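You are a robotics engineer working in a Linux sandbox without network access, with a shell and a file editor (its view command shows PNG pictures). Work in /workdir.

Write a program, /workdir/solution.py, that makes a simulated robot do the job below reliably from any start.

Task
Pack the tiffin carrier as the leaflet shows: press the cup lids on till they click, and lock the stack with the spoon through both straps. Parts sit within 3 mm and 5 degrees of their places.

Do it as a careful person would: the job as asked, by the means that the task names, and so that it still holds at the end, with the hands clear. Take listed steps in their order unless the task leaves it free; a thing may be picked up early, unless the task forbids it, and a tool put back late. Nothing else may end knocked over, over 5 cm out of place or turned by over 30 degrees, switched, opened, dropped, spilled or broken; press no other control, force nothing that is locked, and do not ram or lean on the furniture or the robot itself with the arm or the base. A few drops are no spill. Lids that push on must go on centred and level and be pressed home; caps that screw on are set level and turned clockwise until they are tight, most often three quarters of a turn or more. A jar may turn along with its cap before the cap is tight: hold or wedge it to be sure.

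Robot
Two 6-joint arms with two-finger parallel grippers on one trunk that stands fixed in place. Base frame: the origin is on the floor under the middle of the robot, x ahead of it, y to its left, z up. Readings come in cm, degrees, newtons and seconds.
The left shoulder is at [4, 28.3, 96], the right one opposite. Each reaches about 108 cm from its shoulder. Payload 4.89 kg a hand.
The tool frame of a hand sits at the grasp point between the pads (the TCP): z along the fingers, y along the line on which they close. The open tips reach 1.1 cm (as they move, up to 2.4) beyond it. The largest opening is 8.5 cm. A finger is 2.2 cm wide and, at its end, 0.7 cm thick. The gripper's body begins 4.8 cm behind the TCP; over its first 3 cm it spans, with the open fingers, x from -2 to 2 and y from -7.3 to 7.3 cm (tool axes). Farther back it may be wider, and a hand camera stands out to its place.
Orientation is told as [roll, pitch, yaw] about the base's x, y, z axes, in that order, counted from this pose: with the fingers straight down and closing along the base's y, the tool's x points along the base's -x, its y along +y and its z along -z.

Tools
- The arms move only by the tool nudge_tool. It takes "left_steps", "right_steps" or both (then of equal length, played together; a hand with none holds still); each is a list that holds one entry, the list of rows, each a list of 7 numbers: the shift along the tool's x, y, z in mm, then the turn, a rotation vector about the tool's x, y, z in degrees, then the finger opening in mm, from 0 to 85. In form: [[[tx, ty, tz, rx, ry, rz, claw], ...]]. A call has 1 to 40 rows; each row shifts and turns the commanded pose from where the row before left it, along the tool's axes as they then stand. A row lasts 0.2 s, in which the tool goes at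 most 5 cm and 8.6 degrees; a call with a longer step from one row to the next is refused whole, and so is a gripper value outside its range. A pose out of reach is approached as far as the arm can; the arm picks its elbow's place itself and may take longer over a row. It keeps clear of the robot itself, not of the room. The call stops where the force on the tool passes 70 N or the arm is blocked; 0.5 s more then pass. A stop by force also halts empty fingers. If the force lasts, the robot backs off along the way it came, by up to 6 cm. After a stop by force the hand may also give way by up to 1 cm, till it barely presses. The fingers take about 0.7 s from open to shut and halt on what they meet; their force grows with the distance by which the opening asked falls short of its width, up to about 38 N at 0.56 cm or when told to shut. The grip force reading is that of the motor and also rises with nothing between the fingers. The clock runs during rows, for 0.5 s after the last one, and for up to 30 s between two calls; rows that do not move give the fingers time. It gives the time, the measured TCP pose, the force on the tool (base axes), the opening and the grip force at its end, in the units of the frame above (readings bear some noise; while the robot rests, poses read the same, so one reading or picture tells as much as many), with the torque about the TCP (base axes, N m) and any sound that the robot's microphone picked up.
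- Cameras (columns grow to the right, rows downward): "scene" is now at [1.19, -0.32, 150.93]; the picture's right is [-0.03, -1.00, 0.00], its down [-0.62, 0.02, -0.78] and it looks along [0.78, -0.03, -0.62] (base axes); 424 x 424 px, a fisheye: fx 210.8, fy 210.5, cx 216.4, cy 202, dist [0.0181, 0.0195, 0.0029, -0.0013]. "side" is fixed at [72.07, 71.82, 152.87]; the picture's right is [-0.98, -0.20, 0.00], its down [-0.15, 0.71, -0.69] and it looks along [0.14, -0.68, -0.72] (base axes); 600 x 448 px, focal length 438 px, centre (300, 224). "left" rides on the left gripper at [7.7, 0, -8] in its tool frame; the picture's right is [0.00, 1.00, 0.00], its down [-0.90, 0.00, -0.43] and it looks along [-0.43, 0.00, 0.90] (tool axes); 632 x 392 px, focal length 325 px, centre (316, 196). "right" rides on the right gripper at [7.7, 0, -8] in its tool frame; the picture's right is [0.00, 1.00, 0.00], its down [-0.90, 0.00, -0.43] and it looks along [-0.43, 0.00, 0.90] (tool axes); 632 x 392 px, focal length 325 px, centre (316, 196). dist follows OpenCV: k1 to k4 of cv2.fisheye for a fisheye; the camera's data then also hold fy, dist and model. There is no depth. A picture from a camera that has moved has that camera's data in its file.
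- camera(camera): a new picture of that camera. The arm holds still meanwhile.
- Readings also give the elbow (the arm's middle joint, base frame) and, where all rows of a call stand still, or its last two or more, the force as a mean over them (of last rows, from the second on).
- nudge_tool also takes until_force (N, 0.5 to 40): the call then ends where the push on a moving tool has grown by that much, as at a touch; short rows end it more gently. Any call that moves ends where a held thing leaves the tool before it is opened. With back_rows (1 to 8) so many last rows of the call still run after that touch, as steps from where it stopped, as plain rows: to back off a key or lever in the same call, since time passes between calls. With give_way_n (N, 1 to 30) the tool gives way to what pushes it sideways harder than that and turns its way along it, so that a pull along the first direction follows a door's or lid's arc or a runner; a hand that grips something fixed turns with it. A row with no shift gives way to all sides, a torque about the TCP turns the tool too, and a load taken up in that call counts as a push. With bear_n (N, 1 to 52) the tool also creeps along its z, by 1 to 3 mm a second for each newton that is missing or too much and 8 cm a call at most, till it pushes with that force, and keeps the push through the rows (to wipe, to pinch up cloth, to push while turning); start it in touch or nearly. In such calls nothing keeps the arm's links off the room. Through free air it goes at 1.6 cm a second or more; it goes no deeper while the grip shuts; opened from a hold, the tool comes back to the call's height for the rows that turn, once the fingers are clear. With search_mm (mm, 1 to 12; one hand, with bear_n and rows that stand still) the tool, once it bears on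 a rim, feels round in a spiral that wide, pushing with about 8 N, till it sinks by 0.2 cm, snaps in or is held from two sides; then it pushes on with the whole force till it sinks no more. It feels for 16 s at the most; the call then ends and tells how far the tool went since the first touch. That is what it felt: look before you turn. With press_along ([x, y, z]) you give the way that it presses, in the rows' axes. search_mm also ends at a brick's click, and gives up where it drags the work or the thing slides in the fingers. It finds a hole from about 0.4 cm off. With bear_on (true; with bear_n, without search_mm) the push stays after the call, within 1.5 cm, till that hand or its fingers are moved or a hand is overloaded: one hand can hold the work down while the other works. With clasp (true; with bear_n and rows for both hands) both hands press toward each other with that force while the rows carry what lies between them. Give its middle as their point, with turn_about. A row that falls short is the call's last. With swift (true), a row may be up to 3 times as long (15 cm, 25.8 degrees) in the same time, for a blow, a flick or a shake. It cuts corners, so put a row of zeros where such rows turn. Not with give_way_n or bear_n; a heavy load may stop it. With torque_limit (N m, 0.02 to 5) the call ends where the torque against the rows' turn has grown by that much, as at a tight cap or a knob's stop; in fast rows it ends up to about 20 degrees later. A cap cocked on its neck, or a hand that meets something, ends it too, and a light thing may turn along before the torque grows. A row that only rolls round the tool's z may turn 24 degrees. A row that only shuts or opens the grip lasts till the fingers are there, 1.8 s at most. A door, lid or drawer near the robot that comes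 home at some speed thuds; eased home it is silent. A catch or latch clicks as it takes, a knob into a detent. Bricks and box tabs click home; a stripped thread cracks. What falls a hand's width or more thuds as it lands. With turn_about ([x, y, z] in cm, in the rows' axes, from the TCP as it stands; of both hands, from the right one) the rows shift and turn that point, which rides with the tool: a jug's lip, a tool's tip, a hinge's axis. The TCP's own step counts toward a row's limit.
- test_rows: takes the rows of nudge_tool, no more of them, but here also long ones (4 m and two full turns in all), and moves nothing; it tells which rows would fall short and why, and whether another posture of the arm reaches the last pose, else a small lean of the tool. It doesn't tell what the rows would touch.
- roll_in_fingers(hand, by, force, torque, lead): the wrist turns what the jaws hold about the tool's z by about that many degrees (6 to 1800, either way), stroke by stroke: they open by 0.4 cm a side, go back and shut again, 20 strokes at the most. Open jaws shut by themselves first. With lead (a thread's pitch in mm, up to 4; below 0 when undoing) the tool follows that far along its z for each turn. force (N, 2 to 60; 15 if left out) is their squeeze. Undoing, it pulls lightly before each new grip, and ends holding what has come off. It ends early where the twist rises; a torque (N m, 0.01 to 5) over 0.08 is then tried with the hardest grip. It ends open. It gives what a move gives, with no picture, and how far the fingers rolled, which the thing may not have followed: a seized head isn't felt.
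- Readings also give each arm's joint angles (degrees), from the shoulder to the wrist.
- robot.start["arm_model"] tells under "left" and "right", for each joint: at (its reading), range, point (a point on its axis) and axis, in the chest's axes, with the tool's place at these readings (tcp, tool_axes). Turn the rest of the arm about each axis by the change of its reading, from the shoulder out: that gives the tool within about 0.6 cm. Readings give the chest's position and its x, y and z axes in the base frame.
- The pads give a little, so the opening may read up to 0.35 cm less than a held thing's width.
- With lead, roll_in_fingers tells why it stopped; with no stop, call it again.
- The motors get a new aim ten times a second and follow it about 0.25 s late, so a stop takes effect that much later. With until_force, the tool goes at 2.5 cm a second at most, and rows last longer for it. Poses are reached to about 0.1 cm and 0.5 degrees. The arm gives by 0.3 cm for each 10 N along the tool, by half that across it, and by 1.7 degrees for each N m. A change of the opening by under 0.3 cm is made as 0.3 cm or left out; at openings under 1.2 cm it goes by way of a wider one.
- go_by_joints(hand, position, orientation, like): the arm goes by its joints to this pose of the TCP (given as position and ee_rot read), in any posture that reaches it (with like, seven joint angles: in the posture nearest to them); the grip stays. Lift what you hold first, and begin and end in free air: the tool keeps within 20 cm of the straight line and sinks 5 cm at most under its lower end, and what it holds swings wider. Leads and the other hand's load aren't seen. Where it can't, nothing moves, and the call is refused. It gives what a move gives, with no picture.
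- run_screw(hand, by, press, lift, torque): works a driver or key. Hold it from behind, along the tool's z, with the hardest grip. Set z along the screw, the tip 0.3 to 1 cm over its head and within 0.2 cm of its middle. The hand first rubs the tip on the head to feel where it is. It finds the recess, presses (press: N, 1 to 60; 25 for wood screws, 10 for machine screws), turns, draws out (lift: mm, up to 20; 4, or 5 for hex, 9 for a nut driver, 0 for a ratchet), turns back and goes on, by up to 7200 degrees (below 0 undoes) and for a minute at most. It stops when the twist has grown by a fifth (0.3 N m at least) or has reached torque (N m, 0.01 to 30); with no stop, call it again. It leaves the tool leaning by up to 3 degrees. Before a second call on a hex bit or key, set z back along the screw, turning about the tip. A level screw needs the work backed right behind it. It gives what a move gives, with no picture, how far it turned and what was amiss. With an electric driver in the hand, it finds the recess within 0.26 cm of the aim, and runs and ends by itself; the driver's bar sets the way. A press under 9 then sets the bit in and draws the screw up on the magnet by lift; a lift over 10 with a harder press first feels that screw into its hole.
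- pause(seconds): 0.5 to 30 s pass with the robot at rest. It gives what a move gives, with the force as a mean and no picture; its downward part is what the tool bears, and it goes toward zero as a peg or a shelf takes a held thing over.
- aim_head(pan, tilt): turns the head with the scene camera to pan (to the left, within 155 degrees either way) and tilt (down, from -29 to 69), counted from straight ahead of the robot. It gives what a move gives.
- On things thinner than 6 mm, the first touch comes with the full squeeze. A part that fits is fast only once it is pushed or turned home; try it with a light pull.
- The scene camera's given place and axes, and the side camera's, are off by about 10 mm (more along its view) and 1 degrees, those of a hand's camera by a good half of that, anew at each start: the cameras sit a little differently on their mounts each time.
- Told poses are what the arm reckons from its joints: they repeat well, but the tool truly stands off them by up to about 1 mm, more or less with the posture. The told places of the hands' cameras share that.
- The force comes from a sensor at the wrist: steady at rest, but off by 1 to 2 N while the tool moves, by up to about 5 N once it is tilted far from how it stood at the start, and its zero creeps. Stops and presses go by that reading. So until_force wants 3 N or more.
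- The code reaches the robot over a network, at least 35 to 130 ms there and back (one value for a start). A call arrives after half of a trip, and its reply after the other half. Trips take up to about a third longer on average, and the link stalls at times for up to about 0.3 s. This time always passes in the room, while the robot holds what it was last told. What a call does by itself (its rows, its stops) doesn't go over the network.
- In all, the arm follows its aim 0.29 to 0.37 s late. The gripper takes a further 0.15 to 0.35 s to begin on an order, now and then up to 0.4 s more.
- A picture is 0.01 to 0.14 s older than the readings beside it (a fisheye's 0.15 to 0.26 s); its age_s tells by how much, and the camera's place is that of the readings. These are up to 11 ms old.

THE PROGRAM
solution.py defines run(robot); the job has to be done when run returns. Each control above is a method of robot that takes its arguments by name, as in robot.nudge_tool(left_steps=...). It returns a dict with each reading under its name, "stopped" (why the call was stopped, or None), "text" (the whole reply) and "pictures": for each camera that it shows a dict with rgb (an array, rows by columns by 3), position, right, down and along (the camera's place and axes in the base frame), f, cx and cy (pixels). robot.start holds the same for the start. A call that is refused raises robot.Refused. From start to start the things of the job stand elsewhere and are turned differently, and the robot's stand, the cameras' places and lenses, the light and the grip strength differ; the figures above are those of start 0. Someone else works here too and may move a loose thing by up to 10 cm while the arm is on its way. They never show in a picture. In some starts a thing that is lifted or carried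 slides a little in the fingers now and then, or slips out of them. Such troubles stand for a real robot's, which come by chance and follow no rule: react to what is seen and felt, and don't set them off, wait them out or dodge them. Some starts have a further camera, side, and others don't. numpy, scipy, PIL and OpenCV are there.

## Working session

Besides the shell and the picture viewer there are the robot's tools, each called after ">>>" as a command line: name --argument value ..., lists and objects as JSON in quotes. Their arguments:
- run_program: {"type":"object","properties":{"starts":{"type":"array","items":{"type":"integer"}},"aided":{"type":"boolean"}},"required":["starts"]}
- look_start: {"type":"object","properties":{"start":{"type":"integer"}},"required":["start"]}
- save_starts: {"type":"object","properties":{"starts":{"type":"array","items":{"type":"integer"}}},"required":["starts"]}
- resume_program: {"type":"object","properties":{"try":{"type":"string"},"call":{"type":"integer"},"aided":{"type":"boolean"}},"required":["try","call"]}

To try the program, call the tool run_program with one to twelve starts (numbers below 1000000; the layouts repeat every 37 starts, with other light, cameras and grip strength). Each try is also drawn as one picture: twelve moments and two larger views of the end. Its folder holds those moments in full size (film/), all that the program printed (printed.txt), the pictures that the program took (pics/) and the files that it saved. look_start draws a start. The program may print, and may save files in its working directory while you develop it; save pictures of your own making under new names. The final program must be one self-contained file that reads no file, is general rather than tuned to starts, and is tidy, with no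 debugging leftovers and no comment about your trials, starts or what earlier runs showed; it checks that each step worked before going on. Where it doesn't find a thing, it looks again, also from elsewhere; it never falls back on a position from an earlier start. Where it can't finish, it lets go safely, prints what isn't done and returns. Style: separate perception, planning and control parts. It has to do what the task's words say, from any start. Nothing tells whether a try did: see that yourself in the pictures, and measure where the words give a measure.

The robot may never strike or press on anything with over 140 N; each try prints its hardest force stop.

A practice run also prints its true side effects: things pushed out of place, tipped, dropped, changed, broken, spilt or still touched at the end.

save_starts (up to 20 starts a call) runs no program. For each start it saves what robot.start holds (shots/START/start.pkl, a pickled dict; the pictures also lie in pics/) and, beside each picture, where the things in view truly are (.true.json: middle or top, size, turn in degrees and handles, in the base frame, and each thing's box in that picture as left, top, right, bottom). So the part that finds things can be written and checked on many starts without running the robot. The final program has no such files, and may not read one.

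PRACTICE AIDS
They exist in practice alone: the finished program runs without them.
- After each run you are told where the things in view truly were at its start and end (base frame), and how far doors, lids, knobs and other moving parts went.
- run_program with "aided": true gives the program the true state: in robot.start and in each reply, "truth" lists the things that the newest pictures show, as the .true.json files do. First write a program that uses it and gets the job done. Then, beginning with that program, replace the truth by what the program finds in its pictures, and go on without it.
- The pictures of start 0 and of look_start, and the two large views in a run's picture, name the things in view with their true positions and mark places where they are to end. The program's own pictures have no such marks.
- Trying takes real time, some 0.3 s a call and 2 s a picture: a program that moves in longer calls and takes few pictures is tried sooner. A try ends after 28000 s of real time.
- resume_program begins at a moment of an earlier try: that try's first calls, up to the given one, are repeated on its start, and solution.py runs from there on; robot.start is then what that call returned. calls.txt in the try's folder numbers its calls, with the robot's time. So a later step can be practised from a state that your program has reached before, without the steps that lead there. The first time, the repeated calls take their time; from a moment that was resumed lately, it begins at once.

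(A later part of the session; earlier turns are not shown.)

```bash
cd /workdir; cat src/p6_job.py
```

```text
# ======================================================================================
# The job
# ======================================================================================

class Unfinished(Exception):
    """The job can't go on."""


PARKED = {"left": pose([42, 40, 108], FINGERS_DOWN), "right": pose([42, -40, 108], FINGERS_DOWN)}
ATTEMPTS = 10
CLOSE_ENOUGH = 0.65  # share of the allowed error above which a part is put right


class Job:
    def __init__(self, robot):
        self.robot = robot
        self.arms = {side: Arm(robot, side) for side in ARM_BASE}
        self.ready = []  # the sides whose cameras are calibrated
        self.busy = None  # the arm that moved last
        self.scene = None
        self.doubtful = []  # spots that need another look
        self.origin = None  # the pose from which a part was last picked up
        self.stack_views = []  # of the stack as it is now; none if it has been touched since
        self.stack_lost = False

    # ---- moving about

    def travel(self, arm, goal, opening=None):
        """Take the hand through free air, with the other one out of its way."""
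        for other in self.arms.values():
            if other is not arm and norm(other.place - place_of(PARKED[other.side])) > 2:
                self.route(other, PARKED[other.side], WIDE_OPEN)
        self.route(arm, goal, opening)

    def route(self, arm, goal, opening):
        self.busy = arm
        arm.withdraw()
        corners = plan_route(Space(self.scene, arm.side), arm.pose, goal, max(arm.width, opening or 0), arm.held)
        if corners is None:
            raise NoWay("there is no clear way")
        if opening is not None:
            arm.claw = opening
        arm.move(corners)

    def nearest_arm(self, point):
        return self.arms[min(self.ready, key=lambda side: norm(point - ARM_BASE[side]))]

    def look_round(self, arm, target, distance, rolls):
        """Views of the target from several sides."""
        if posture(arm.side, arm.pose).roll * (rolls[-1] - rolls[0]) > 0:
            rolls = rolls[::-1]
        opening, views = None if arm.held else WIDE_OPEN, []
        for roll in rolls:
            tool = plan_view(Space(self.scene, arm.side), target, distance, roll, opening or arm.width, arm.held)
            if tool is not None:
                with contextlib.suppress(NoWay):
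                    self.travel(arm, tool, opening)
                    views.append(arm.look())
        if len(views) < 2:
            raise NoWay("the camera can't get there")
        return views

    # ---- finding the parts

    def locate_boards(self):
        pictures = [picture for name, picture in self.robot.start["pictures"].items() if name != "side"]
        for pan in (0, 40, -40, None):
            boards = find_boards(pictures)
            if min(board.score for board in boards) > 0.1:
                return boards
            if pan is not None:
                self.robot.aim_head(pan=pan, tilt=42)
                pictures.append(self.robot.camera(camera="scene")["pictures"]["scene"])
        raise Unfinished("the boards with the parts can't be seen")

    def survey(self):
        """Look over both boards and the gap between them, and calibrate the cameras on the way."""
        self.scene = scene = Scene(self.locate_boards())
        self.origin = scene.table
        gap_views = []
        for board, shapes, half_size in zip(scene.boards, (SMALL_PARTS, TINS), (32, 36)):
            arm = self.arms[min(ARM_BASE, key=lambda side: norm(board.place - ARM_BASE[side]))]
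            views = self.look_round(arm, board.middle, half_size + 6, range(-150, 151, 60))
            way = np.sign(posture(arm.side, arm.pose).roll)
            views += self.look_round(arm, place_of(scene.table), half_size + 6, (80 * way, -20 * way))
            gap_views += views[-2:]
            if arm.side not in self.ready:
                calibrate_by_pads(views)
                plain = [shape for shape in shapes if shape in (CUP, HANDLE, *TINS)]
                calibrate(views, find_parts(plain, views, board.pose, half_size, tolerance=1.5))
            found = find_parts(shapes, views, board.pose, half_size, scene.parts())
            if arm.side not in self.ready:
                calibrate(views, [part for part in found if part.shape is not DUMPLING], 0.2)
                self.ready.append(arm.side)
            scene.loose += found
            for part in found:
                self.follow(part, views, leeway(part.shape), 0.2)
            seen = refined(board.shape, board.pose, views, found)
            board.pose = level_pose([*seen.place[:2], TABLE_HEIGHT], yaw_of(seen.pose))
        scene.loose += find_parts([FRAME], gap_views, scene.table, 26, scene.parts())

    def look_over(self, spot, turn):
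        """Check the parts round a spot on the table, and look there for those that are missing."""
        scene = self.scene
        centre = level_pose([*spot[:2], TABLE_HEIGHT], yaw_of(scene.table))
        views = self.look_round(self.nearest_arm(spot), place_of(centre), 34, np.arange(-140, 141, 70) + turn)
        for part in [part for part in scene.loose if norm((part.place - spot)[:2]) < 14]:
            if not self.follow(part, views, leeway(part.shape)):
                scene.remove(part)
        if scene.missing():
            scene.loose += find_parts(scene.missing(), views, centre, 22, scene.parts())

    def look_inside(self):
        """Look for the missing parts in the open top of the stack."""
        scene = self.scene
        floor = scene.stack.pose @ pose(place_of(scene.waiting()[0].seat)[2] * UP)
        known = [part for part in scene.parts() if part.shape in (CLOSED_CUP, *scene.missing())]
        finds = find_parts(scene.missing(), self.stack_views, floor, 8, known, tolerance=3)
        scene.loose += [part for part in finds if scene.in_stack(part.place)]

    def search(self):
        """Look at the doubtful spots, and then all over the table while a part is missing."""
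        scene = self.scene
        while self.doubtful:
            self.look_over(self.doubtful.pop(), 0)
        everywhere = [apply(scene.table, [x, y, 0]) for y in (-42, -22, 0, 22, 42) for x in (-7, 7)]
        everywhere.sort(key=lambda spot: norm(spot - place_of(self.origin)))
        for number, spot in enumerate([place_of(self.origin), *everywhere]):
            if scene.missing():
                with contextlib.suppress(NoWay):
                    self.look_over(spot, 3 * number)
            if scene.missing() and scene.stack and number == 0:
                self.look_inside()
        if scene.missing():
            raise Unfinished(f"the {scene.missing()[0].name} can't be found")

    def follow(self, part, views, freedom, slack=0.5):
        """Refine a part's pose from the views; tells whether they bear it out."""
        others = self.scene.parts(without=part)
        seen = fit(part, views, freedom, others, slack)
        if distance_between(seen, part) > 2 * slack:
            seen = fit(seen, views, freedom, others, slack)
        if seen.score < part.shape.least_score - 0.07 or part.shape is DUMPLING and not looks_right(seen, views):
            return False
        level = settled(seen, self.scene.rest_heights(seen))
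        if level:
            seen = fit(level, views, leeway(part.shape, height=0.001, tilt=0.01), others, slack=0.2)
        part.pose, part.score = seen.pose, seen.score
        return True

    def measure_stack(self, views, yaw):
        """The stack as the views show it, turned by about this much at most."""
        stack = self.scene.stack
        seen = fit(stack, views, [1.0, 1.0, 0.3, 0.01, 0.01, yaw], self.scene.parts(without=stack))
        if seen.score < 0.33:
            self.stack_lost = True
            raise Setback("the carrier isn't where it was")
        return seen

    def find_stack(self):
        scene = self.scene
        views = self.look_round(self.busy, scene.stack.middle, 34, range(-140, 141, 70))
        finds = find_parts([scene.stack.shape], views, scene.stack.pose, 14, height=scene.stack.shape.height)
        if not finds:
            raise Setback("the carrier can't be found")
        scene.move_stack(finds[0])
        self.stack_lost = False

    def inspect(self):
        """Measure the stack and what lies open in it."""
        scene = self.scene
        top = max((part.middle[2] for part in scene.packed.values()), default=scene.stack.middle[2])
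        views = self.look_round(self.busy, np.append(scene.stack.place[:2], top), 26, (-115, 0, 115))
        scene.move_stack(self.measure_stack(views, yaw=10.0))
        for part in list(scene.packed.values()):
            if not self.follow(part, views, leeway(part.shape)):
                scene.remove(part)
        self.stack_views = views

    def take_stock(self):
        """Free the hands and make sure where everything is."""
        if self.stack_lost:
            self.find_stack()
        self.free_hands()
        if self.scene.stack and not self.stack_views:
            self.inspect()
        self.search()

    # ---- handling

    def grasp(self, part, plan):
        """Close the fingers on the part, after two looks at it on the way."""
        arm, grip, scene = self.arms[plan.side], GRIPS[part.shape], self.scene
        inside, views = scene.in_stack(part.place), []
        freedom = leeway(part.shape, height=0.1, tilt=0.7)
        for stop in (0, 1, 2):
            way = way_to(scene, part.shape, part.pose, plan.grasp)
            if stop == 0:
                self.travel(arm, way[0], grip.release + 0.3 if inside else grip.opening)
            else:
                arm.way_out = way[stop - 1::-1]
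                arm.creep([way[stop]])
            if stop < 2:
                views.append(arm.look())
                if not (self.follow(replace(part), views[-1:], freedom) and self.follow(part, views, freedom)):
                    scene.remove(part)
                    raise Setback(f"the {part.shape.name} isn't where it was")
        scene.remove(part)
        self.origin = part.pose
        arm.take_hold(part, grip, plan.grasp)
        if not inside:
            arm.way_out = arm.way_out[:1]
        return arm

    def bring(self, arm, target):
        """Carry the held part to just before target(), a pose that is measured anew on the way."""
        def way():
            return way_to(self.scene, arm.held.shape, target(), inverse(arm.held.pose))

        inside = self.scene.in_stack(place_of(target()))
        self.travel(arm, way()[0 if inside else 1])
        views = [arm.look()]
        if inside:
            self.scene.move_stack(self.measure_stack(views, yaw=0.1))
            self.enter(arm, *way()[:2])
            self.scene.move_stack(self.measure_stack([*views, arm.look()], yaw=0.1))
        arm.way_out = way()[1::-1]

    def enter(self, arm, outer, near):
        """Go down between the straps; where the part lands on one of them, try a little to the side."""
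        for aside in (0, 0.2, -0.2, 0.35, -0.35):
            offset = aside * self.scene.stack.pose[:3, 0]
            arm.way_out = [shifted(outer, offset)]
            arm.creep(arm.way_out)
            if not arm.feel([shifted(near, offset)], 5.0, 0.25):
                return
        raise Setback(f"the {arm.held.shape.name} won't go in between the straps")

    def seat(self, arm, target):
        """Set the held part on its seat; where it comes to rest too high, try a little to the side."""
        def lowered(offset):
            goal = shifted(target @ inverse(arm.held.pose), self.scene.stack.pose[:3, :2] @ offset)
            return arm.lower(goal, seating.rim)

        seating, heights = SEATINGS.get(arm.held.shape, Seating([(0, 0)])), []
        for offset in seating.offsets:
            heights.append(lowered(offset))
            if heights[-1] < max(seating.too_high, min(heights[0] - 0.3, 0.8)):
                return
            arm.creep([shifted(arm.pose, max(0.35, seating.rim + 0.8 - heights[-1]) * UP)])
            arm.look()
        if min(heights) > 0.8:
            raise Setback(f"the {arm.held.shape.name} won't go down")
        lowered(seating.offsets[np.argmin(heights)])

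    def set_down(self, arm, spots):
        """Put the held part at the first of these poses that the hand can get to."""
        for spot in spots:
            turn = plan_turn(self.scene, arm.side, arm.held, spot)
            if turn is not None:
                target = spot @ turned(UP, turn)
                self.bring(arm, lambda: target)
                arm.lower(target @ inverse(arm.held.pose))
                self.scene.loose.append(arm.let_go())
                arm.withdraw()
                return
        raise Unfinished(f"there is no free place for the {arm.held.shape.name}")

    def free_hands(self):
        """Put a held part back where it came from, if it lay level on the table there, or else near by."""
        for arm in self.arms.values():
            arm.withdraw()
            if arm.held:
                spots, place = free_spots(self.scene, arm.held, self.origin), place_of(self.origin)
                if tilt_of(self.origin) < 1 and place[2] < TABLE_HEIGHT + 3 and not self.scene.in_stack(place):
                    spots.insert(0, self.origin)
                self.set_down(arm, spots)

    def shift(self, part, spots):
        """Stand a part level on the first of these spots that it can be taken to."""
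        for number, spot in enumerate(spots):
            plan = plan_transfer(self.scene, self.ready, part, spot)
            if plan:
                return self.set_down(self.grasp(part, plan), spots[number:])
        self.scene.remove(part)
        self.origin = part.pose
        raise Setback(f"the hands can't get at the {part.shape.name}")

    def fetch(self, step, offset=np.eye(4)):
        """Bring a part for the step to just before its seat, or a pose off it. Gives the arm and that pose."""
        def target():
            return scene.seat_of(step) @ offset @ turned(UP, plan.turn)

        scene = self.scene
        for part in scene.candidates(step):
            plan = plan_transfer(scene, self.ready, part, scene.seat_of(step) @ offset)
            if plan:
                arm = self.grasp(part, plan)
                self.bring(arm, target)
                return arm, target()
        part = scene.candidates(step)[0]
        self.shift(part, free_spots(scene, part, part.pose))
        raise Setback(f"the {part.shape.name} had to be put where it can be gripped")

    def thread(self, arm, seat, end, enough):
        """Slide the held spoon till it is `end` short of its seat; tells how far short it stays.

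        Where it butts before it is in far enough, it is drawn back and aimed a little differently.
        """
        def at(short):
            return [threading_pose(seat, arm.held, short, *aim)]

        aim, aims, obstacle, start = np.zeros(2), [], np.inf, arm.short_of(seat)
        while True:
            arm.feel(at(start), 4.0, 0.25)
            arm.way_out = at(LINED_UP)
            arm.feel(at(end), 3.0, 0.07)
            short = arm.short_of(seat)
            if short < obstacle - 1.2:
                obstacle, aims = short, list(aim + AIMS[1:])
            if short < enough or not aims:
                return short
            aim, start = aims.pop(0), obstacle + 1.1

    def leave_spoon(self, arm, step):
        """Let go of the spoon where it is in the straps."""
        arm.way_out = way_to(self.scene, arm.held.shape, arm.pose @ arm.held.pose, inverse(arm.held.pose))[1::-1]
        self.scene.packed[step] = arm.let_go()

    # ---- the steps

    def set_up_frame(self, step):
        """Stand the frame near its site, well within reach. If there is no room for it, make some."""
        scene, frame = self.scene, self.scene.candidates(step)[0]
        spots = free_spots(scene, frame, scene.site)
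        if not spots:
            others = [part for part in scene.loose if part is not frame]
            nearest = min(others, key=lambda part: norm(part.surface - place_of(scene.site)).min())
            return self.shift(nearest, free_spots(scene, nearest, nearest.pose))
        self.shift(frame, spots)
        scene.stack = Part(FRAME, level_pose([*scene.loose.pop().place[:2], TABLE_HEIGHT], yaw_of(scene.site)))
        scene.done.append(step)

    def install(self, step):
        arm, target = self.fetch(step)
        self.seat(arm, target)
        self.scene.packed[step] = arm.let_go()

    def close_cup(self, step):
        arm, target = self.fetch(step)
        arm.heard = ""
        self.seat(arm, target)
        if not arm.press_till_snap():
            raise Setback("the lid didn't click")
        self.scene.done.append(step)
        self.scene.packed[step.cup].shape = CLOSED_CUP
        arm.feel([shifted(arm.pose, 0.2 * UP)], 9.0, 0.1)  # so that the fingertips don't drag the cup
        arm.let_go()

    def start_spoon(self, step):
        """Take the spoon by its stem and thread it till the fingers touch the near strap."""
        arm, target = self.fetch(step, pose(LINED_UP * X))
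        arm.creep([target @ inverse(arm.held.pose)])
        arm.look()
        if not PAST_TOUCH < self.thread(arm, self.scene.seat_of(step), PAST_TOUCH - 0.3, THROUGH) < THROUGH + 0.8:
            raise Setback("the spoon didn't go into the straps")
        self.leave_spoon(arm, step)

    def finish_spoon(self, step):
        """Take the spoon by its bowl and slide it home."""
        scene, found, seat = self.scene, self.scene.candidates(step)[0], self.scene.seat_of(step)
        scene.remove(found)
        scene.packed[step] = spoon = replace(found, shape=THREADED_SPOON)
        plan = plan_transfer(scene, self.ready, spoon, seat)
        if plan is None:
            raise Setback("the hands can't get at the spoon")
        arm = self.grasp(spoon, plan)
        along = apply(inverse(spoon.pose), found.place)[0]  # as seen from all round, better than by two looks
        arm.held.pose = arm.held.pose @ pose(along * X)
        try:
            self.thread(arm, seat, 0, PAST_TOUCH)
        finally:
            if arm.held:
                self.leave_spoon(arm, step)

    def lock(self, step):
        def threaded():
            return self.scene.candidates(step)[0].place[2] > TABLE_HEIGHT + 10

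        if not threaded():
            self.start_spoon(step)
            self.take_stock()
            self.stack_views = []
        if threaded():
            self.finish_spoon(step)

    def is_done(self, step, tries):
        """A part that has been put right several times may use up its whole tolerance."""
        if step not in self.scene.packed:
            return step in self.scene.done
        return misfit(self.scene.packed[step], self.scene.seat_of(step)) < CLOSE_ENOUGH + 0.15 * max(tries - 1, 0)

    def complete(self, tier):
        """Work at a group of steps till the pictures show that all of them are done."""
        methods = {FRAME: self.set_up_frame, LID: self.close_cup, SPOON: self.lock}
        tries = dict.fromkeys(tier, 0)
        for _ in range(ATTEMPTS + 2 * len(tier)):
            try:
                self.take_stock()
                step = next((step for step in tier if not self.is_done(step, tries[step])), None)
                if step is None:
                    return self.scene.finish(tier)
                tries[step] += 1
                self.stack_views = []
                methods.get(step.shape, self.install)(step)
            except Setback as setback:
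                print(f"Setback: {setback}.")
                self.doubtful = [self.busy.place]
        raise Unfinished("too many tries have failed")

    def do(self):
        self.survey()
        for tier in TIERS:
            self.complete(tier)

    def leave(self):
        """Put down what is held and take both hands clear."""
        for _ in range(ATTEMPTS):
            try:
                self.free_hands()
                for arm in self.arms.values():
                    self.route(arm, PARKED[arm.side], WIDE_OPEN)
                return
            except (Setback, Unfinished) as setback:
                print(f"Setback: {setback}.")


def run(robot):
    job = Job(robot)
    try:
        job.do()
        print("The carrier is packed and locked.")
    except (Setback, Unfinished, robot.Refused) as trouble:
        done = job.scene.done if job.scene else []
        print(f"Stopped: {trouble}. Not done:", ", ".join(step.name for step in STEPS if step not in done))
    if job.scene:
        job.leave()
```

```bash
cd /workdir; cat src/p4_planning.py
```

```text
# ======================================================================================
# Planning
# ======================================================================================

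@dataclass(eq=False)
class Step:
    """A step of the leaflet. The seat is in the frame's axes, whose x runs through both straps."""
    name: str
    shape: Shape
    seat: np.ndarray
    colour: int = 0  # of a cup: its rank among the three, from green over yellow to red
    cup: "Step" = None  # of a lid: the cup that it closes


def around(radius, angle, height):
    return pose(radius * heading(angle) + height * UP)


FOOTING = Step("frame", FRAME, pose())
CUPS = [Step(f"{name} relish", CUP, around(3.1, angle, 0.95), colour)
        for name, angle, colour in (("green", 90, 0), ("red", 210, 2), ("yellow", 330, 1))]
LIDS = [Step(f"lid of the {cup.name}", LID, cup.seat @ LID_SEAT, cup=cup) for cup in CUPS]
DUMPLINGS = [Step(f"dumpling {n + 1}", DUMPLING, around(3.3, 30 + 120 * n, 6.55)) for n in range(3)]
LOCK = Step("spoon", SPOON, pose([2.27, 0, 16.93]))
TIERS = [[FOOTING],
         [Step("first deep tin", DEEP_TIN, pose(0.45 * UP))],
         [*CUPS, *LIDS],
         [Step("second deep tin", DEEP_TIN, pose(5.95 * UP))],
         [Step("divider", DIVIDER, pose(6.45 * UP)), *DUMPLINGS],
         [Step("flatbread tin", BREAD_TIN, pose(11.45 * UP))],
         [Step("cover", COVER, pose(14.55 * UP))],
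         [Step("handle", HANDLE, pose(16.55 * UP))],
         [LOCK]]
STEPS = [step for tier in TIERS for step in tier]
SMALL_PARTS = [*[CUP, LID, DUMPLING] * 3, DIVIDER, HANDLE, SPOON]
TINS = [DEEP_TIN, DEEP_TIN, BREAD_TIN, COVER]


@dataclass
class Grip:
    """How a kind of part is held."""
    tips: tuple  # where the fingertips go, in the part's frame
    width: float  # of what lies between the pads
    opening: float  # of the fingers on their way to the part
    release: float  # and on their way from it
    leans: tuple  # of the hand, about the line on which the fingers close
    sways: tuple = (0,)  # of the hand, out of that line
    yaws: tuple = (0,)
    spins: tuple = tuple(range(0, 360, 10))  # turns about the part's axis that give as good a hold
    squeeze: float = 0.0  # the opening that is asked for to hold it
    near: float = 3.5  # the length of the last stretch, which runs along the part's axis

    def styles(self, higher):
        """The tool's poses in the part's frame, before any spin."""
        for yaw, sway, lean in itertools.product(self.yaws, self.sways, self.leans):
            tips = np.add(self.tips, (higher + 0.6 * abs(np.sin(np.radians(lean)))) * UP)
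            axes = turned(X, sway) @ turned(Y, lean) @ pose(axes=FINGERS_DOWN)
            yield level_pose(tips, yaw) @ axes @ pose(-fingertip(self.width) * UP)


def either_way(*angles):
    return tuple(sorted({sign * angle for angle in angles for sign in (1, -1)}))


def wall_grip(height):
    return Grip((5.93, 0, height), 0.4, 2.6, 1.6, either_way(0, 12), yaws=(90, 270))


GRIPS = {
    FRAME: Grip((6.4, 0, 16), 0.3, 3.0, 2.5, either_way(0, 15, 30), yaws=(90, 270), spins=(0, 180)),
    DEEP_TIN: wall_grip(3.5), BREAD_TIN: wall_grip(2.1), COVER: wall_grip(1.0),
    CUP: Grip((0, 0, 1.75), 4.7, 6.4, 5.2, either_way(0, 8, 14, 28), spins=tuple(range(0, 360, 5))),
    LID: Grip((0, 0, 1.05), 1.4, 3.4, 2.1, either_way(0, 8, 14, 28, 40)),
    CLOSED_CUP: Grip((0, 0, 3.6), 1.4, 2.4, 2.1, either_way(0, 8, 14)),
    DIVIDER: Grip((0, 0, 2.25), 1.25, 3.2, 2.0, either_way(0, 10, 20), near=6.5),
    DUMPLING: Grip((0, 0, 0.98), 3.75, 5.8, 4.3, either_way(0, 3, 12, 16, 30), squeeze=3.66),
    HANDLE: Grip((0, 0, 3.7), 1.6, 3.6, 3.0, (0,), sways=either_way(0, 12, 24), spins=(0, 180)),
    SPOON: Grip((3.75, 0, -0.3), 1.0, 2.0, 2.0, (-22,), either_way(0, 5, 10, 15, 20), yaws=(180,), spins=(0,)),
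    THREADED_SPOON: Grip((BOWL - 0.1, 0, -1.0), 3.15, 4.8, 4.4, (-26,), either_way(0, 4), yaws=(180,), spins=(0,)),
}


@dataclass
class Seating:
    """How a kind of part is brought down on its seat."""
    offsets: list  # in the frame's axes, tried in turn while it comes to rest too high
    too_high: float = 0.45
    rim: float = 0.0  # the height over its seat at which it may catch on the way


CROSS = [(0, 0), (0, 0.15), (0, -0.15), (0.15, 0), (-0.15, 0)]
SEATINGS = {
    **dict.fromkeys(TINS, Seating(CROSS, 0.3)), LID: Seating(CROSS),
    DIVIDER: Seating([(0, 0), *(r * heading(a)[:2] for r in (0.16, 0.3) for a in (30, 150, 270))], rim=5.5),
    HANDLE: Seating([(x, y) for y in (0, 0.25, -0.25) for x in (0, 0.1, -0.1, 0.2, -0.2)], rim=1.95),
}

# How far short of its seat the spoon is with its tip clear of the carrier, with its tip in the far strap,
# and when fingers on its stem are sure to have met the near strap.
LINED_UP, THROUGH, PAST_TOUCH = 17.5, 2.0, 1.0
# The offsets of its tip, to the side and upward, that are tried in turn where it butts.
AIMS = [(aside, up) for aside in (0, 0.4, -0.4) for up in (0, 0.2, -0.2, 0.4, -0.4, 0.6, -0.6)]
WINDOW_PLAY = 0.15  # by which the stem is over its seat when it is in the middle of a strap's window

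WORKING_REACH = 84.0  # from the nearer arm's base to a carrier that a hand can still get into
TIGHT, AMPLE, TRANSIT = -0.1, 1.2, 2.5  # clearances: the least, enough for work, enough for speed


class Scene:
    """Where everything is."""

    def __init__(self, boards):
        self.boards = boards
        self.loose = []
        self.stack = None  # the frame, with the tins that are in it
        self.packed = {}  # the parts that lie open in the stack, by their step
        self.done = []  # the steps whose parts are covered or fixed for good

    @property
    def table(self):
        """A pose on the table top, midway between the boards, with y from the right one to the left."""
        right, left = (board.place for board in self.boards)
        return level_pose((right + left) / 2, bearing(left - right) - 90)

    @property
    def site(self):
        """The best pose for the frame: at the front of the gap, with its straps to the left and the right."""
        return self.table @ level_pose(-9 * X, -90)

    @property
    def overhead(self):
        """The height above which the carrier isn't met, wherever it stands."""
        return TABLE_HEIGHT + max(FRAME.height, self.stack.shape.height if self.stack else 0) + 1.5

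    def parts(self, without=None):
        leaflet = Part(LEAFLET, self.table @ pose(BOARD_SIZE / 2 * X))
        everything = [leaflet, *self.loose, *filter(None, [self.stack]), *self.packed.values()]
        return [part for part in everything if part is not without]

    def shape_for(self, step):
        return CLOSED_CUP if any(other.cup is step for other in self.done) else step.shape

    def waiting(self):
        """The steps whose parts aren't in the stack."""
        return [step for step in STEPS if step not in self.done and step not in self.packed]

    def missing(self):
        """The shapes of the parts that should be lying about but haven't been found."""
        shapes = [self.shape_for(step) for step in self.waiting()]
        for part in self.loose:
            shapes.remove(part.shape)
        return shapes

    def candidates(self, step):
        """The parts that will do for a step, the most convenient first."""
        if step in self.packed:
            return [self.packed[step]]
        parts = [part for part in self.loose if part.shape is self.shape_for(step)]
        if self.shape_for(step) is CUP:
            rank = sum(other.shape is CUP and other.colour < step.colour for other in self.waiting())
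            return [sorted(parts, key=lambda cup: cup.redness)[min(rank, len(parts) - 1)]]
        return sorted(parts, key=lambda part: (not self.in_stack(part.place), tilt_of(part.pose) > 8,
                                               apply(inverse(self.table), part.place)[0]))

    def seat_of(self, step):
        if step.cup:
            return aligned(self.packed[step.cup].pose, UP) @ LID_SEAT
        return self.stack.pose @ step.seat

    def finish(self, tier):
        """From now on the tier's tin or handle counts as a part of the stack; the rest gets covered."""
        for step in self.packed:
            if step.shape.radius > 6:
                self.stack.shape = joined("stack", self.stack.shape, step.shape, step.seat, period=180,
                                          rests=[0], doubts=FRAME.doubts, least_score=FRAME.least_score)
        self.done += [step for step in tier if step not in self.done]
        self.packed = {}

    def remove(self, part):
        self.loose = [other for other in self.loose if other is not part]
        self.packed = {step: other for step, other in self.packed.items() if other is not part}

    def move_stack(self, seen):
        """Stand the stack where it was seen, the same way round as before, with what lies in it."""
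        old, yaw = self.stack.pose, yaw_of(self.stack.pose)
        self.stack.pose = level_pose([*seen.place[:2], TABLE_HEIGHT], yaw + wrapped(yaw_of(seen.pose) - yaw, 180))
        for part in self.packed.values():
            part.pose = self.stack.pose @ inverse(old) @ part.pose

    def in_stack(self, point):
        return self.stack is not None and norm((point - self.stack.place)[:2]) < 7

    def rest_heights(self, part):
        """The heights at which the part can be taken to lie level if it looks nearly so."""
        if not self.in_stack(part.place):
            return np.add(TABLE_HEIGHT, part.shape.rests)
        return [self.seat_of(DUMPLINGS[0])[2, 3]] * (part.shape is DUMPLING)

    def ground(self, points):
        """The height of the table or of a board under each point."""
        heights = np.full(len(points), TABLE_HEIGHT)
        for board in self.boards:
            local = apply(inverse(board.pose), points)
            heights += BOARD_THICKNESS * (abs(local[:, :2]) < board.shape.surface[:, :2].max(0)).all(1)
        return heights


class Space:
    """The room that one hand has, with what it holds, among the things of the scene."""

    def __init__(self, scene, side, without=None):
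        self.scene, self.side = scene, side
        self.points = np.vstack([part.surface for part in (*scene.boards, *scene.parts(without))])

    def clearance(self, tool, width, held=None):
        low, high = hand_boxes(round(width, 1))
        local = apply(inverse(tool), self.points)
        local[:, 1] = abs(local[:, 1])
        near = local[((local > low.min(0) - TRANSIT) & (local < high.max(0) + TRANSIT)).all(1)]
        gaps = [signed_length(np.maximum(low[:, None] - near, near - high[:, None])).min(initial=TRANSIT)]
        balls = posture(self.side, tool).wrist
        tall = self.points[self.points[:, 2] > balls[:, 2].min() - WRIST_RADIUS - TRANSIT]
        gaps.append(norm(tall - balls[:, None]).min(initial=np.inf) - WRIST_RADIUS)
        outermost = apply(tool, hand_corners(round(width, 1)))
        if held:
            carried = tool @ held.pose
            local = apply(inverse(carried), self.points)
            near = local[norm(local - held.shape.height / 2 * UP) < held.shape.size + TRANSIT]
            gaps += [solid.distance(near).min(initial=TRANSIT) for solid in held.shape.solids]
            outermost = np.vstack([outermost, apply(carried, held.shape.surface[::3])])
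        return min(*gaps, (outermost[:, 2] - self.scene.ground(outermost)).min())

    def least_clearance(self, corners, width, held=None, spacing=1.5, give_up=-np.inf):
        """The clearance along a path, or minus infinity if the arm can't follow it."""
        least, allowed = np.inf, max(posture(self.side, corners[0]).strain + 0.1, 0)
        for tool in reversed(path_through(self.side, corners, spacing, 4 * spacing)):
            if posture(self.side, tool).strain > allowed:
                return -np.inf
            least = min(least, self.clearance(tool, width, held))
            if least < give_up:
                break
        return least

    def merit(self, way, width):
        """How good a way to or from a part is: clear of things, and away from the arm's limits."""
        arm = posture(self.side, way[0])
        if arm.strain > -0.3:
            return -np.inf
        clearance = self.least_clearance(way, width, give_up=TIGHT)
        if clearance < TIGHT:
            return -np.inf
        return min(clearance, AMPLE) - 0.1 * (arm.roll / 180) ** 2 - 0.02 * max(0, arm.reach - 75)


def path_through(side, corners, stride, turn):
    """Tool poses along straight legs. The hand turns about the vertical, the way its wrist allows."""
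    poses = [corners[0]]
    for A, B in zip(corners, corners[1:]):
        a, b = posture(side, A), posture(side, B)
        *_, z, w = Rotation.from_matrix(B[:3, :3] @ A[:3, :3].T).as_quat()
        expected = (b.swing - a.swing) - (b.roll - a.roll)
        twist = expected + wrapped(2 * np.degrees(np.arctan2(z, w)) - expected)
        untwisted = pose(place_of(B), rotation(-twist * UP) @ B[:3, :3])
        tilting = norm(step_of(inverse(A) @ untwisted)[3:])
        longest = max(norm(place_of(B) - place_of(A)) / stride, np.hypot(twist, tilting) / turn, 1e-3)
        for share in steps(0, 1, 1 / longest)[1:]:
            T = between(A, untwisted, share)
            poses.append(pose(place_of(T), rotation(share * twist * UP) @ T[:3, :3]))
    return poses


def within_reach(side, tool, spare):
    """The pose, drawn toward the arm's base as far as needed to leave this much reach to spare."""
    inward = unit((ARM_BASE[side] - place_of(tool)) * [1, 1, 0])
    for pull in range(40):
        if posture(side, shifted(tool, pull * inward)).reach < LONGEST_REACH - spare:
            break
    return shifted(tool, pull * inward)


def plan_route(space, start, goal, width, held):
    """Corners of a path that goes up, across at the lowest clear height, and down; or None."""
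    ends = [place_of(start)[2], place_of(goal)[2]]
    needed = [min(space.clearance(tool, width, held), AMPLE) - 0.3 for tool in (start, goal)]
    for height, spare in itertools.product(max(ends) + np.arange(0, 30, 2.5), (0.2, 4, 10)):
        tops = [within_reach(space.side, shifted(tool, (height - z) * UP) if height > z + 1 else tool, spare)
                for tool, z in zip((start, goal), ends)]
        legs = (tops, TRANSIT - 0.3), ([start, tops[0]], needed[0]), ([tops[1], goal], needed[1])
        if posture(space.side, tops[1]).strain > 0:
            continue
        if all(space.least_clearance(leg, width, held, 2.0, least) >= least for leg, least in legs):
            return [top for top, end in zip(tops, (start, goal)) if not np.allclose(top, end)] + [goal]
    return None


def plan_view(space, target, distance, roll, width, held):
    """A tool pose from which the camera sees the target, from this distance or a little more."""
    outward = bearing(target - ARM_BASE[space.side])
    hand = pose(axes=FINGERS_DOWN)
    hand = turned(UP, posture(space.side, shifted(hand, target)).swing - roll) @ hand
    changes = itertools.product(range(0, 26, 2), range(-30, 60, 3))
    for farther, swing in sorted(changes, key=lambda change: change[0] + 0.4 * abs(change[1])):
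        centred = shifted(hand, -apply(hand @ MOUNT, (distance + farther) * UP))
        tool = pose(target) @ turned(heading(outward - 90), swing) @ centred
        lowest = apply(tool, np.vstack([hand_corners(WIDE_OPEN), *([held.surface] if held else [])]))[:, 2].min()
        arm = posture(space.side, tool)
        if lowest > space.scene.overhead and arm.reach > SHORTEST_REACH + 6 and arm.strain < -0.5:
            if space.clearance(tool, width, held) >= TRANSIT:
                return tool
    return None


def way_to(scene, shape, target, grasp):
    """Tool poses for a part at the target pose: in free air, near, and at the part."""
    inside, last = scene.in_stack(place_of(target)), GRIPS[shape].near
    rise = max(scene.overhead - place_of(target)[2], last + 1) if inside else last + 5.5
    near = target @ pose(last * UP) @ grasp
    if inside and shape.radius > 3:
        outer = shifted(near, (rise - last) * UP)
    else:
        outer = near @ pose((last - rise) / abs(grasp[2, 2]) * UP)
    return [outer, near, target @ grasp]


def threading_pose(seat, held, short, aside, up):
    """The tool's pose with the held spoon this far short of its seat and its tip aimed this far off.

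    The spoon swings about the point that lies in the near strap when the tip is at the far one.
    """
    span = 12.8
    swing = pose(axes=rotation(np.degrees([0, up, -aside]) / span))
    return seat @ pose([short + TIP + span, 0, WINDOW_PLAY]) @ swing @ pose(-(TIP + span) * X) @ inverse(held.pose)


@dataclass
class Transfer:
    side: str
    grasp: np.ndarray  # the tool in the part's frame
    turn: float  # of the part on its seat, by which it doesn't look any different
    merit: float


def turns_of(shape):
    return range(0, 360, shape.period) if shape.period else GRIPS[shape].spins


def plan_transfer(scene, sides, part, target):
    """The best way for one of the arms to take the part and to put it at the target; or None."""
    for higher in (0, 0.2, 0.4):
        plans = transfers(scene, sides, part, target, higher)
        if plans:
            return max(plans, key=lambda plan: plan.merit)
    return None


def transfers(scene, sides, part, target, higher):
    """The ways that can be gone with the part held this much higher than is best."""
    grip, plans = GRIPS[part.shape], []
    for side in sorted(sides, key=lambda side: norm(part.place - ARM_BASE[side])):
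        space = Space(scene, side, without=part)
        for style in grip.styles(higher):
            def merits(where, width):
                ways = {spin: way_to(scene, part.shape, where, turned(UP, spin) @ style) for spin in grip.spins}
                return {spin: space.merit(way, width) for spin, way in ways.items()}

            puts = merits(target, grip.release)
            if max(puts.values()) > -np.inf:
                slant = 0.01 * (180 - tilt_of(style))
                for (spin, take), turn in itertools.product(merits(part.pose, grip.opening).items(),
                                                            turns_of(part.shape)):
                    put = puts.get((spin + turn) % 360, -np.inf)
                    merit = min(take, put) + 0.2 * (take + put) - slant
                    plans.append(Transfer(side, turned(UP, spin) @ style, turn, merit))
        if any(plan.merit > 0 for plan in plans):
            break
    return [plan for plan in plans if plan.merit > -np.inf]


def plan_turn(scene, side, held, target):
    """The best turn on its seat for a part that is already held; or None."""
    space, grasp = Space(scene, side, without=held), inverse(held.pose)
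    merits = {turn: space.merit(way_to(scene, held.shape, target @ turned(UP, turn), grasp),
                                GRIPS[held.shape].release) for turn in turns_of(held.shape)}
    return max((turn for turn in merits if merits[turn] > -np.inf), key=merits.get, default=None)


def reach_to(point):
    return min(norm((point - base)[:2]) for base in ARM_BASE.values())


def free_spots(scene, part, wished):
    """Level poses for the part on even ground, with room round them and near the wished pose."""
    others, farthest = scene.parts(without=part), np.inf
    if part.shape is FRAME:
        farthest = max(WORKING_REACH, reach_to(place_of(scene.site)) + 1)
    elif scene.stack is None:
        others.append(Part(FRAME, scene.site))
    taken = np.vstack([other.surface[::3, :2] for other in others])
    rim = (part.shape.radius + 1) * heading(np.arange(0, 360, 30))
    ranked = []
    for spot in apply(scene.table, grid(steps(-9, 9, 1), steps(-44, 44, 1), [0]).reshape(-1, 3)):
        ground = scene.ground(spot + rim)
        room = norm(taken - spot[:2]).min(initial=np.inf) - part.shape.radius
        if np.ptp(ground) == 0 and room > 1 and reach_to(spot) < farthest:
            spot[2] = ground[0]
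            ranked.append((min(room, 5) - 0.3 * norm((spot - place_of(wished))[:2]), spot))
    ranked.sort(key=lambda entry: -entry[0])
    return [level_pose(spot, yaw_of(wished)) for _, spot in ranked[:60:5]]


def misfit(part, seat):
    """How far a part is off its seat, as a share of what is allowed."""
    error = inverse(seat) @ part.pose
    yaw = abs(wrapped(yaw_of(error), part.shape.period)) if part.shape.period else 0
    raised = abs(apply(error, part.shape.surface) - part.shape.surface)[:, 2].max()
    return max(norm(place_of(error)[:2]) / 0.3, raised / 0.5, tilt_of(error) / 5, yaw / 5)
```

```bash
cd /workdir; cat dev/trace.py; cat dev/tr.sh; cat dev/calls.py; grep -n -i "spoon\|BOWL\|TIP\b" src/p2_models.py src/p3_perception.py; ls runs | tail -20
```

```text
# ---- dev only
import time as _t, traceback as _tb, contextlib as _cl, pickle as _pk
np.set_printoptions(precision=2,suppress=True,linewidth=220)
_NAMES={'frame':'tiffin frame','stack':'tiffin frame','spoon':'locking spoon','threaded spoon':'locking spoon','lid':'relish cup lid','cover':'tiffin cover','divider':'tiffin divider','dumpling':'fried dumpling','deep tin':'deep tiffin tin','flatbread tin':'flatbread tin','cup':'relish cup','closed cup':'relish cup','handle':'tiffin handle'}
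_SHAPES={v.name:v for v in list(globals().values()) if isinstance(v,Shape)}
_RESUME=None
class _Rec:
    def __init__(s,robot):
        s._r=robot; s.start=robot.start; s.Refused=robot.Refused; s.log=[('start',{},robot.start)]; s.truth=robot.start.get('truth') or []; s.t0=_t.time(); s.time=0
    def __getattr__(s,n):
        f=getattr(s._r,n)
        def g(**kw):
            r=f(**kw); s.time=r.get('time_s',s.time)
            if r.get('truth') and n=='camera': s.truth=r['truth']
            q=dict(r); q['pictures']={k:{**p,'rgb':None} for k,p in r.get('pictures',{}).items()}
            s.log.append((n,kw,q))
            if r.get('stopped') and 'by as much as was asked' not in r['stopped'] or r.get('heard'): _say('   REPLY',(r.get('stopped') or '')[:130],r.get('heard',''))
            return r
        return g
def _say(*a): print(f'[{len(_R.log)-1}]',*a,flush=True)
def _true(part,truth=None):
    c=[t for t in (truth or _R.truth) if t['name']==_NAMES.get(part.shape.name)]
    if not c: return None
    t=min(c,key=lambda t:norm(np.array(t['centre'])-part.middle)); c=np.array(t['centre'],float); c[2]-=t['size'][2]/2
    if 'spoon' in part.shape.name: c[2]+=.5
    if part.shape is DIVIDER: c=c-1.35*heading(t['yaw']+90)
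    return c,t['yaw'],t['tilt']
def _err(part):
    t=_true(part); s=f'{part.shape.name} s{part.score:.2f} tilt {tilt_of(part.pose):.1f}'
    if t is None or norm(part.place-t[0])>4: return s+f' at {part.place}'
    per=part.shape.period or (180 if part.shape.name=='stack' else 0)
    return s+f'/{t[2]} err {part.place-t[0]}'+(f' yaw {wrapped(yaw_of(part.pose)-t[1],per):.1f}' if per else '')
def _wrap(cls,name,before=None,after=None):
    f=getattr(cls,name,None)
    if f is None: return
    def g(s,*a,**k):
        m=before(s,*a,**k) if before else None
        r=f(s,*a,**k)
        if after: after(s,r,m,*a,**k)
        return r
    setattr(cls,name,g)
def _state(j):
    sc=j.scene; P=lambda p:(p.shape.name,p.pose.tolist(),float(p.score),float(p.redness))
    _S.append((len(_R.log)-1,dict(boards=[b.pose.tolist() for b in sc.boards],loose=[P(p) for p in sc.loose],stack=sc.stack and sc.stack.pose.tolist(),packed={s.name:P(p) for s,p in sc.packed.items()},done=[s.name for s in sc.done],
        arms={k:(a.lens.correction.tolist(),0,a.bias.tolist(),float(a.claw)) for k,a in j.arms.items()},ready=j.ready,busy=j.busy.side),{k:(a.lens.correction,0) for k,a in j.arms.items()}))
    _pk.dump((_R.log,_S),open('log2.pkl','wb'))
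def _restore(j,r,m,robot):
    global _J; _J=j
    d=_RESUME
    if not d: return
    ST={s.name:s for s in STEPS}; P=lambda t:Part(_SHAPES[t[0]],np.array(t[1]),t[2],t[3])
    j.scene=sc=Scene([Part(b,np.array(T)) for b,T in zip(BOARDS,d['boards'])]); sc.loose=[P(t) for t in d['loose']]; j.origin=sc.table
    sc.done=[ST[n] for n in d['done']]; sc.packed={ST[n]:P(t) for n,t in d['packed'].items()}
    if d['stack']:
        sc.stack=Part(FRAME,np.array(d['stack']))
        for s in sc.done[1:]:
            if s.shape.radius>6: sc.stack.shape=joined('stack',sc.stack.shape,s.shape,s.seat,period=180,rests=[0],doubts=FRAME.doubts,least_score=FRAME.least_score)
    for k,(c,z,b,claw) in d['arms'].items():
        a=j.arms[k]; a.lens.correction,a.bias,a.claw=np.array(c),np.array(b),claw; a.read(robot.start)
    j.ready,j.busy=d['ready'],j.arms[d['busy']]
_S=[]
def _insp(j,r,m,*a):
    sc=j.scene; t0=_true(sc.stack)
    for st,p in sc.packed.items():
        e=inverse(sc.stack.pose@st.seat)@p.pose; t=_true(p); tr=''
        if t and t0:
            F=level_pose(t0[0],yaw_of(sc.stack.pose)+wrapped(t0[1]-yaw_of(sc.stack.pose),180)); tr=f'true {apply(inverse(F@st.seat),t[0])} {t[2]}'
        _say(f'  SEAT {st.name} s{p.score:.2f} off {place_of(e)} tilt {tilt_of(e):.1f} yaw {wrapped(yaw_of(e),p.shape.period or .001):.1f} misfit {misfit(p,sc.seat_of(st)):.2f}',tr)
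_wrap(Job,'__init__',after=_restore)
_wrap(Job,'survey',after=lambda j,r,m:_RESUME or _say('survey missing',[s.name for s in j.scene.missing()],[round(float(b.score),2) for b in j.scene.boards],'\n   ',{k:step_of(a.lens.correction) for k,a in j.arms.items()},'\n   ',' '.join(f'{p.shape.name}:{p.score:.2f}/{tilt_of(p.pose):.0f}' for p in j.scene.loose)))
_wrap(Job,'grasp',before=lambda j,p,plan:_say(f'PICK {p.shape.name} {p.place} {plan.side} slant {180-tilt_of(plan.grasp):.0f} merit {plan.merit:.2f} t={_t.time()-_R.t0:.0f} sim={_R.time:.0f}'))
_wrap(Job,'follow',after=lambda j,r,m,p,v,*a:_say('   follow',len(v),r,_err(p),_RAW[0]) if len(v)==2 or not r else None)
_fit=fit
def fit(part,views,freedom,*a,**k):
    r=_fit(part,views,freedom,*a,**k)
    if list(freedom[:3])==[1,1,.3]: _say('   stack',len(views),_err(r))
    elif list(freedom[:3])==[2,2,.1] or (part.shape.name!='stack' and len(views)==3 and freedom[2]==2 and k=={} and len(a)==2): _RAW[0]=f'raw s{r.score:.2f} z {r.place[2]:.2f} t {tilt_of(r.pose):.1f}'
    return r
_RAW=['']
_wrap(Job,'find_stack',after=lambda j,r,m:_say('FOUND STACK',_err(j.scene.stack)))
_wrap(Arm,'feel',after=lambda a,r,m,c,f,s:s==.07 and _say('   thread hit',r,f'short {a.short_of(_J.scene.seat_of(LOCK)):.2f}',(a.place-place_of(c[0])),'F',a.force))
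_complete,_survey=Job.complete,Job.survey
Job.complete=lambda j,t:None if t[-1] in j.scene.done else _complete(j,t)
Job.survey=lambda j:None if j.scene else _survey(j)
_wrap(Arm,'look',before=lambda a:a.held and a.held.pose.copy(),after=lambda a,v,m:a.held and _say('   held',_err(v.held),'moved',step_of(a.held.pose@inverse(m))))
_wrap(Arm,'lower',after=lambda a,r,m,goal,*k:_say(f'   lowered {r:.2f} miss {a.place-place_of(goal)} F {a.force} w {a.width}'))
_wrap(Job,'inspect',after=_insp)
_wrap(Job,'take_stock',after=lambda j,r,m:(_state(j),_say('  stock')))
_wrap(Job,'look_over',before=lambda j,spot,t:_say('look over',spot,[s.name for s in j.scene.missing()]),after=lambda j,r,m,*a:_say('   now missing',[s.name for s in j.scene.missing()],_err(j.scene.loose[-1]) if j.scene.loose else ''))
_run=run
def run(robot):
    global _R
    _R=_Rec(robot)
    with open('out.txt','w') as f, _cl.redirect_stdout(f):
        try: _run(_R)
        except Exception: print(_tb.format_exc())
        _say(f'END t={_t.time()-_R.t0:.0f} cpu={_t.process_time():.0f} sim={_R.time:.0f}')
    _pk.dump((_R.log,_S),open('log2.pkl','wb'))
    print(''.join(l for l in open('out.txt') if l.startswith(('Setback','Stopped','The carrier','Traceback')))[-600:])
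#!/bin/bash
awk -v a=$2 -v b=$3 '{ if (match($0,/^\[[0-9]+\]/)) n=substr($0,2,RLENGTH-2)+0; if (n>=a && n<=b) print }' /workdir/runs/$1/out.txt | grep -vE "stock|stack 1${4:+|$4}" | sed -E 's/ +/ /g; s/the force on the tool changed.*(snap)/\1/' | cut -c1-140
import sys,pickle
log,S=pickle.load(open(f'/workdir/runs/{sys.argv[1]}/log2.pkl','rb'))
for rg in sys.argv[2:]:
    a,b=map(int,rg.split('-'))
    for i in range(a,min(b+1,len(log))):
        n,kw,r=log[i]
        if n=='nudge_tool':
            s='right' if 'right_steps' in kw else 'left'; rows=kw[s+'_steps'][0]
            print(i,s[0],len(rows),'uf',kw.get('until_force'),'claw %.1f'%rows[-1][6],'t',r['time_s'],r[s+'_position'],r[s+'_ee_rot'],'F',r.get(s+'_mean force',r[s+'_wrist_force']),'T',r[s+'_torque'],'w',r[s+'_gripper_width'],'gf',r[s+'_grip_force'],(r['stopped'] or '')[8:70],r.get('heard',''))
        elif n=='camera': print(i,'camera')
    print()
src/p2_models.py:9:BOWL, TIP = 8.55, -10.75  # along the spoon: the middle of its bowl, and the end of its stem
src/p2_models.py:193:def spoon_shape(name):
src/p2_models.py:195:    bowl = edge(heading(angles) * [2.2, 1.6, 0] + [BOWL, 0, 0.3], heading(angles + 90) * [2.2, 1.6, 0])
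src/p2_models.py:196:    stem = polyline([(6.4, -0.5, 0.3), (-9.55, -0.5, 0.3), (TIP, -0.15, 0.3), (TIP, 0.15, 0.3),
src/p2_models.py:198:    solids = [Box((TIP, -0.5, 0), (6.4, 0.5, 0.3)), Ring(0, 1.6, 0, 0.3, pose(BOWL * X))]
src/p2_models.py:199:    return Shape(name, [stem, bowl], solids, period=360, rests=(0.3, 1.9, 2.8), least_score=0.58,
src/p2_models.py:228:SPOON, THREADED_SPOON = spoon_shape("spoon"), spoon_shape("threaded spoon")
src/p2_models.py:270:def fingertip(width):
src/p2_models.py:277:    inner, tip, share = width / 2, fingertip(width), width / WIDE_OPEN
src/p2_models.py:279:    boxes = [(half, inner, inner + thickness, tip - far, tip - near) for half, thickness, near, far in (
src/p2_models.py:282:    boxes += [(1.6, 0, max(inner + 0.9, 1.6), -8.5, tip - 5.7), (1.95, 0, max(inner, 2.0), -8.5, -5.2)]
src/p2_models.py:285:                      knee_z - 1.2, np.interp(k, (0, 3), (tip - 4.9, knee_z + 0.9))))
src/p2_models.py:334:    face, tip = width / 2, fingertip(width)
src/p2_models.py:335:    near, far, root = face + 0.15, face + 0.68, tip - 3.79
src/p2_models.py:336:    edges = [(line((1.1, near, root), (1.1, near, tip - 0.5), 0.2), Y),
src/p2_models.py:337:             (line((1.1, far, root), (1.1, far, tip - 1.3), 0.2), -Y),
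src/p2_models.py:339:             (line((-1.1, face, root), (-1.1, face, tip - 0.5), 0.2), -X),
src/p2_models.py:340:             (line((-0.6, face, tip), (0.6, face, tip), 0.08), UP)]
src/p3_perception.py:177:    pads = pose((fingertip(view.width) - 0.5) * UP)
026_start6
027_start7
028_start3
029_start0
029_start1
029_start10
029_start11
029_start12
029_start2
029_start22
029_start36
029_start4
029_start5
029_start8
029_start9
030_start0
031_start0
032_start0
033_start0
034_start6
```

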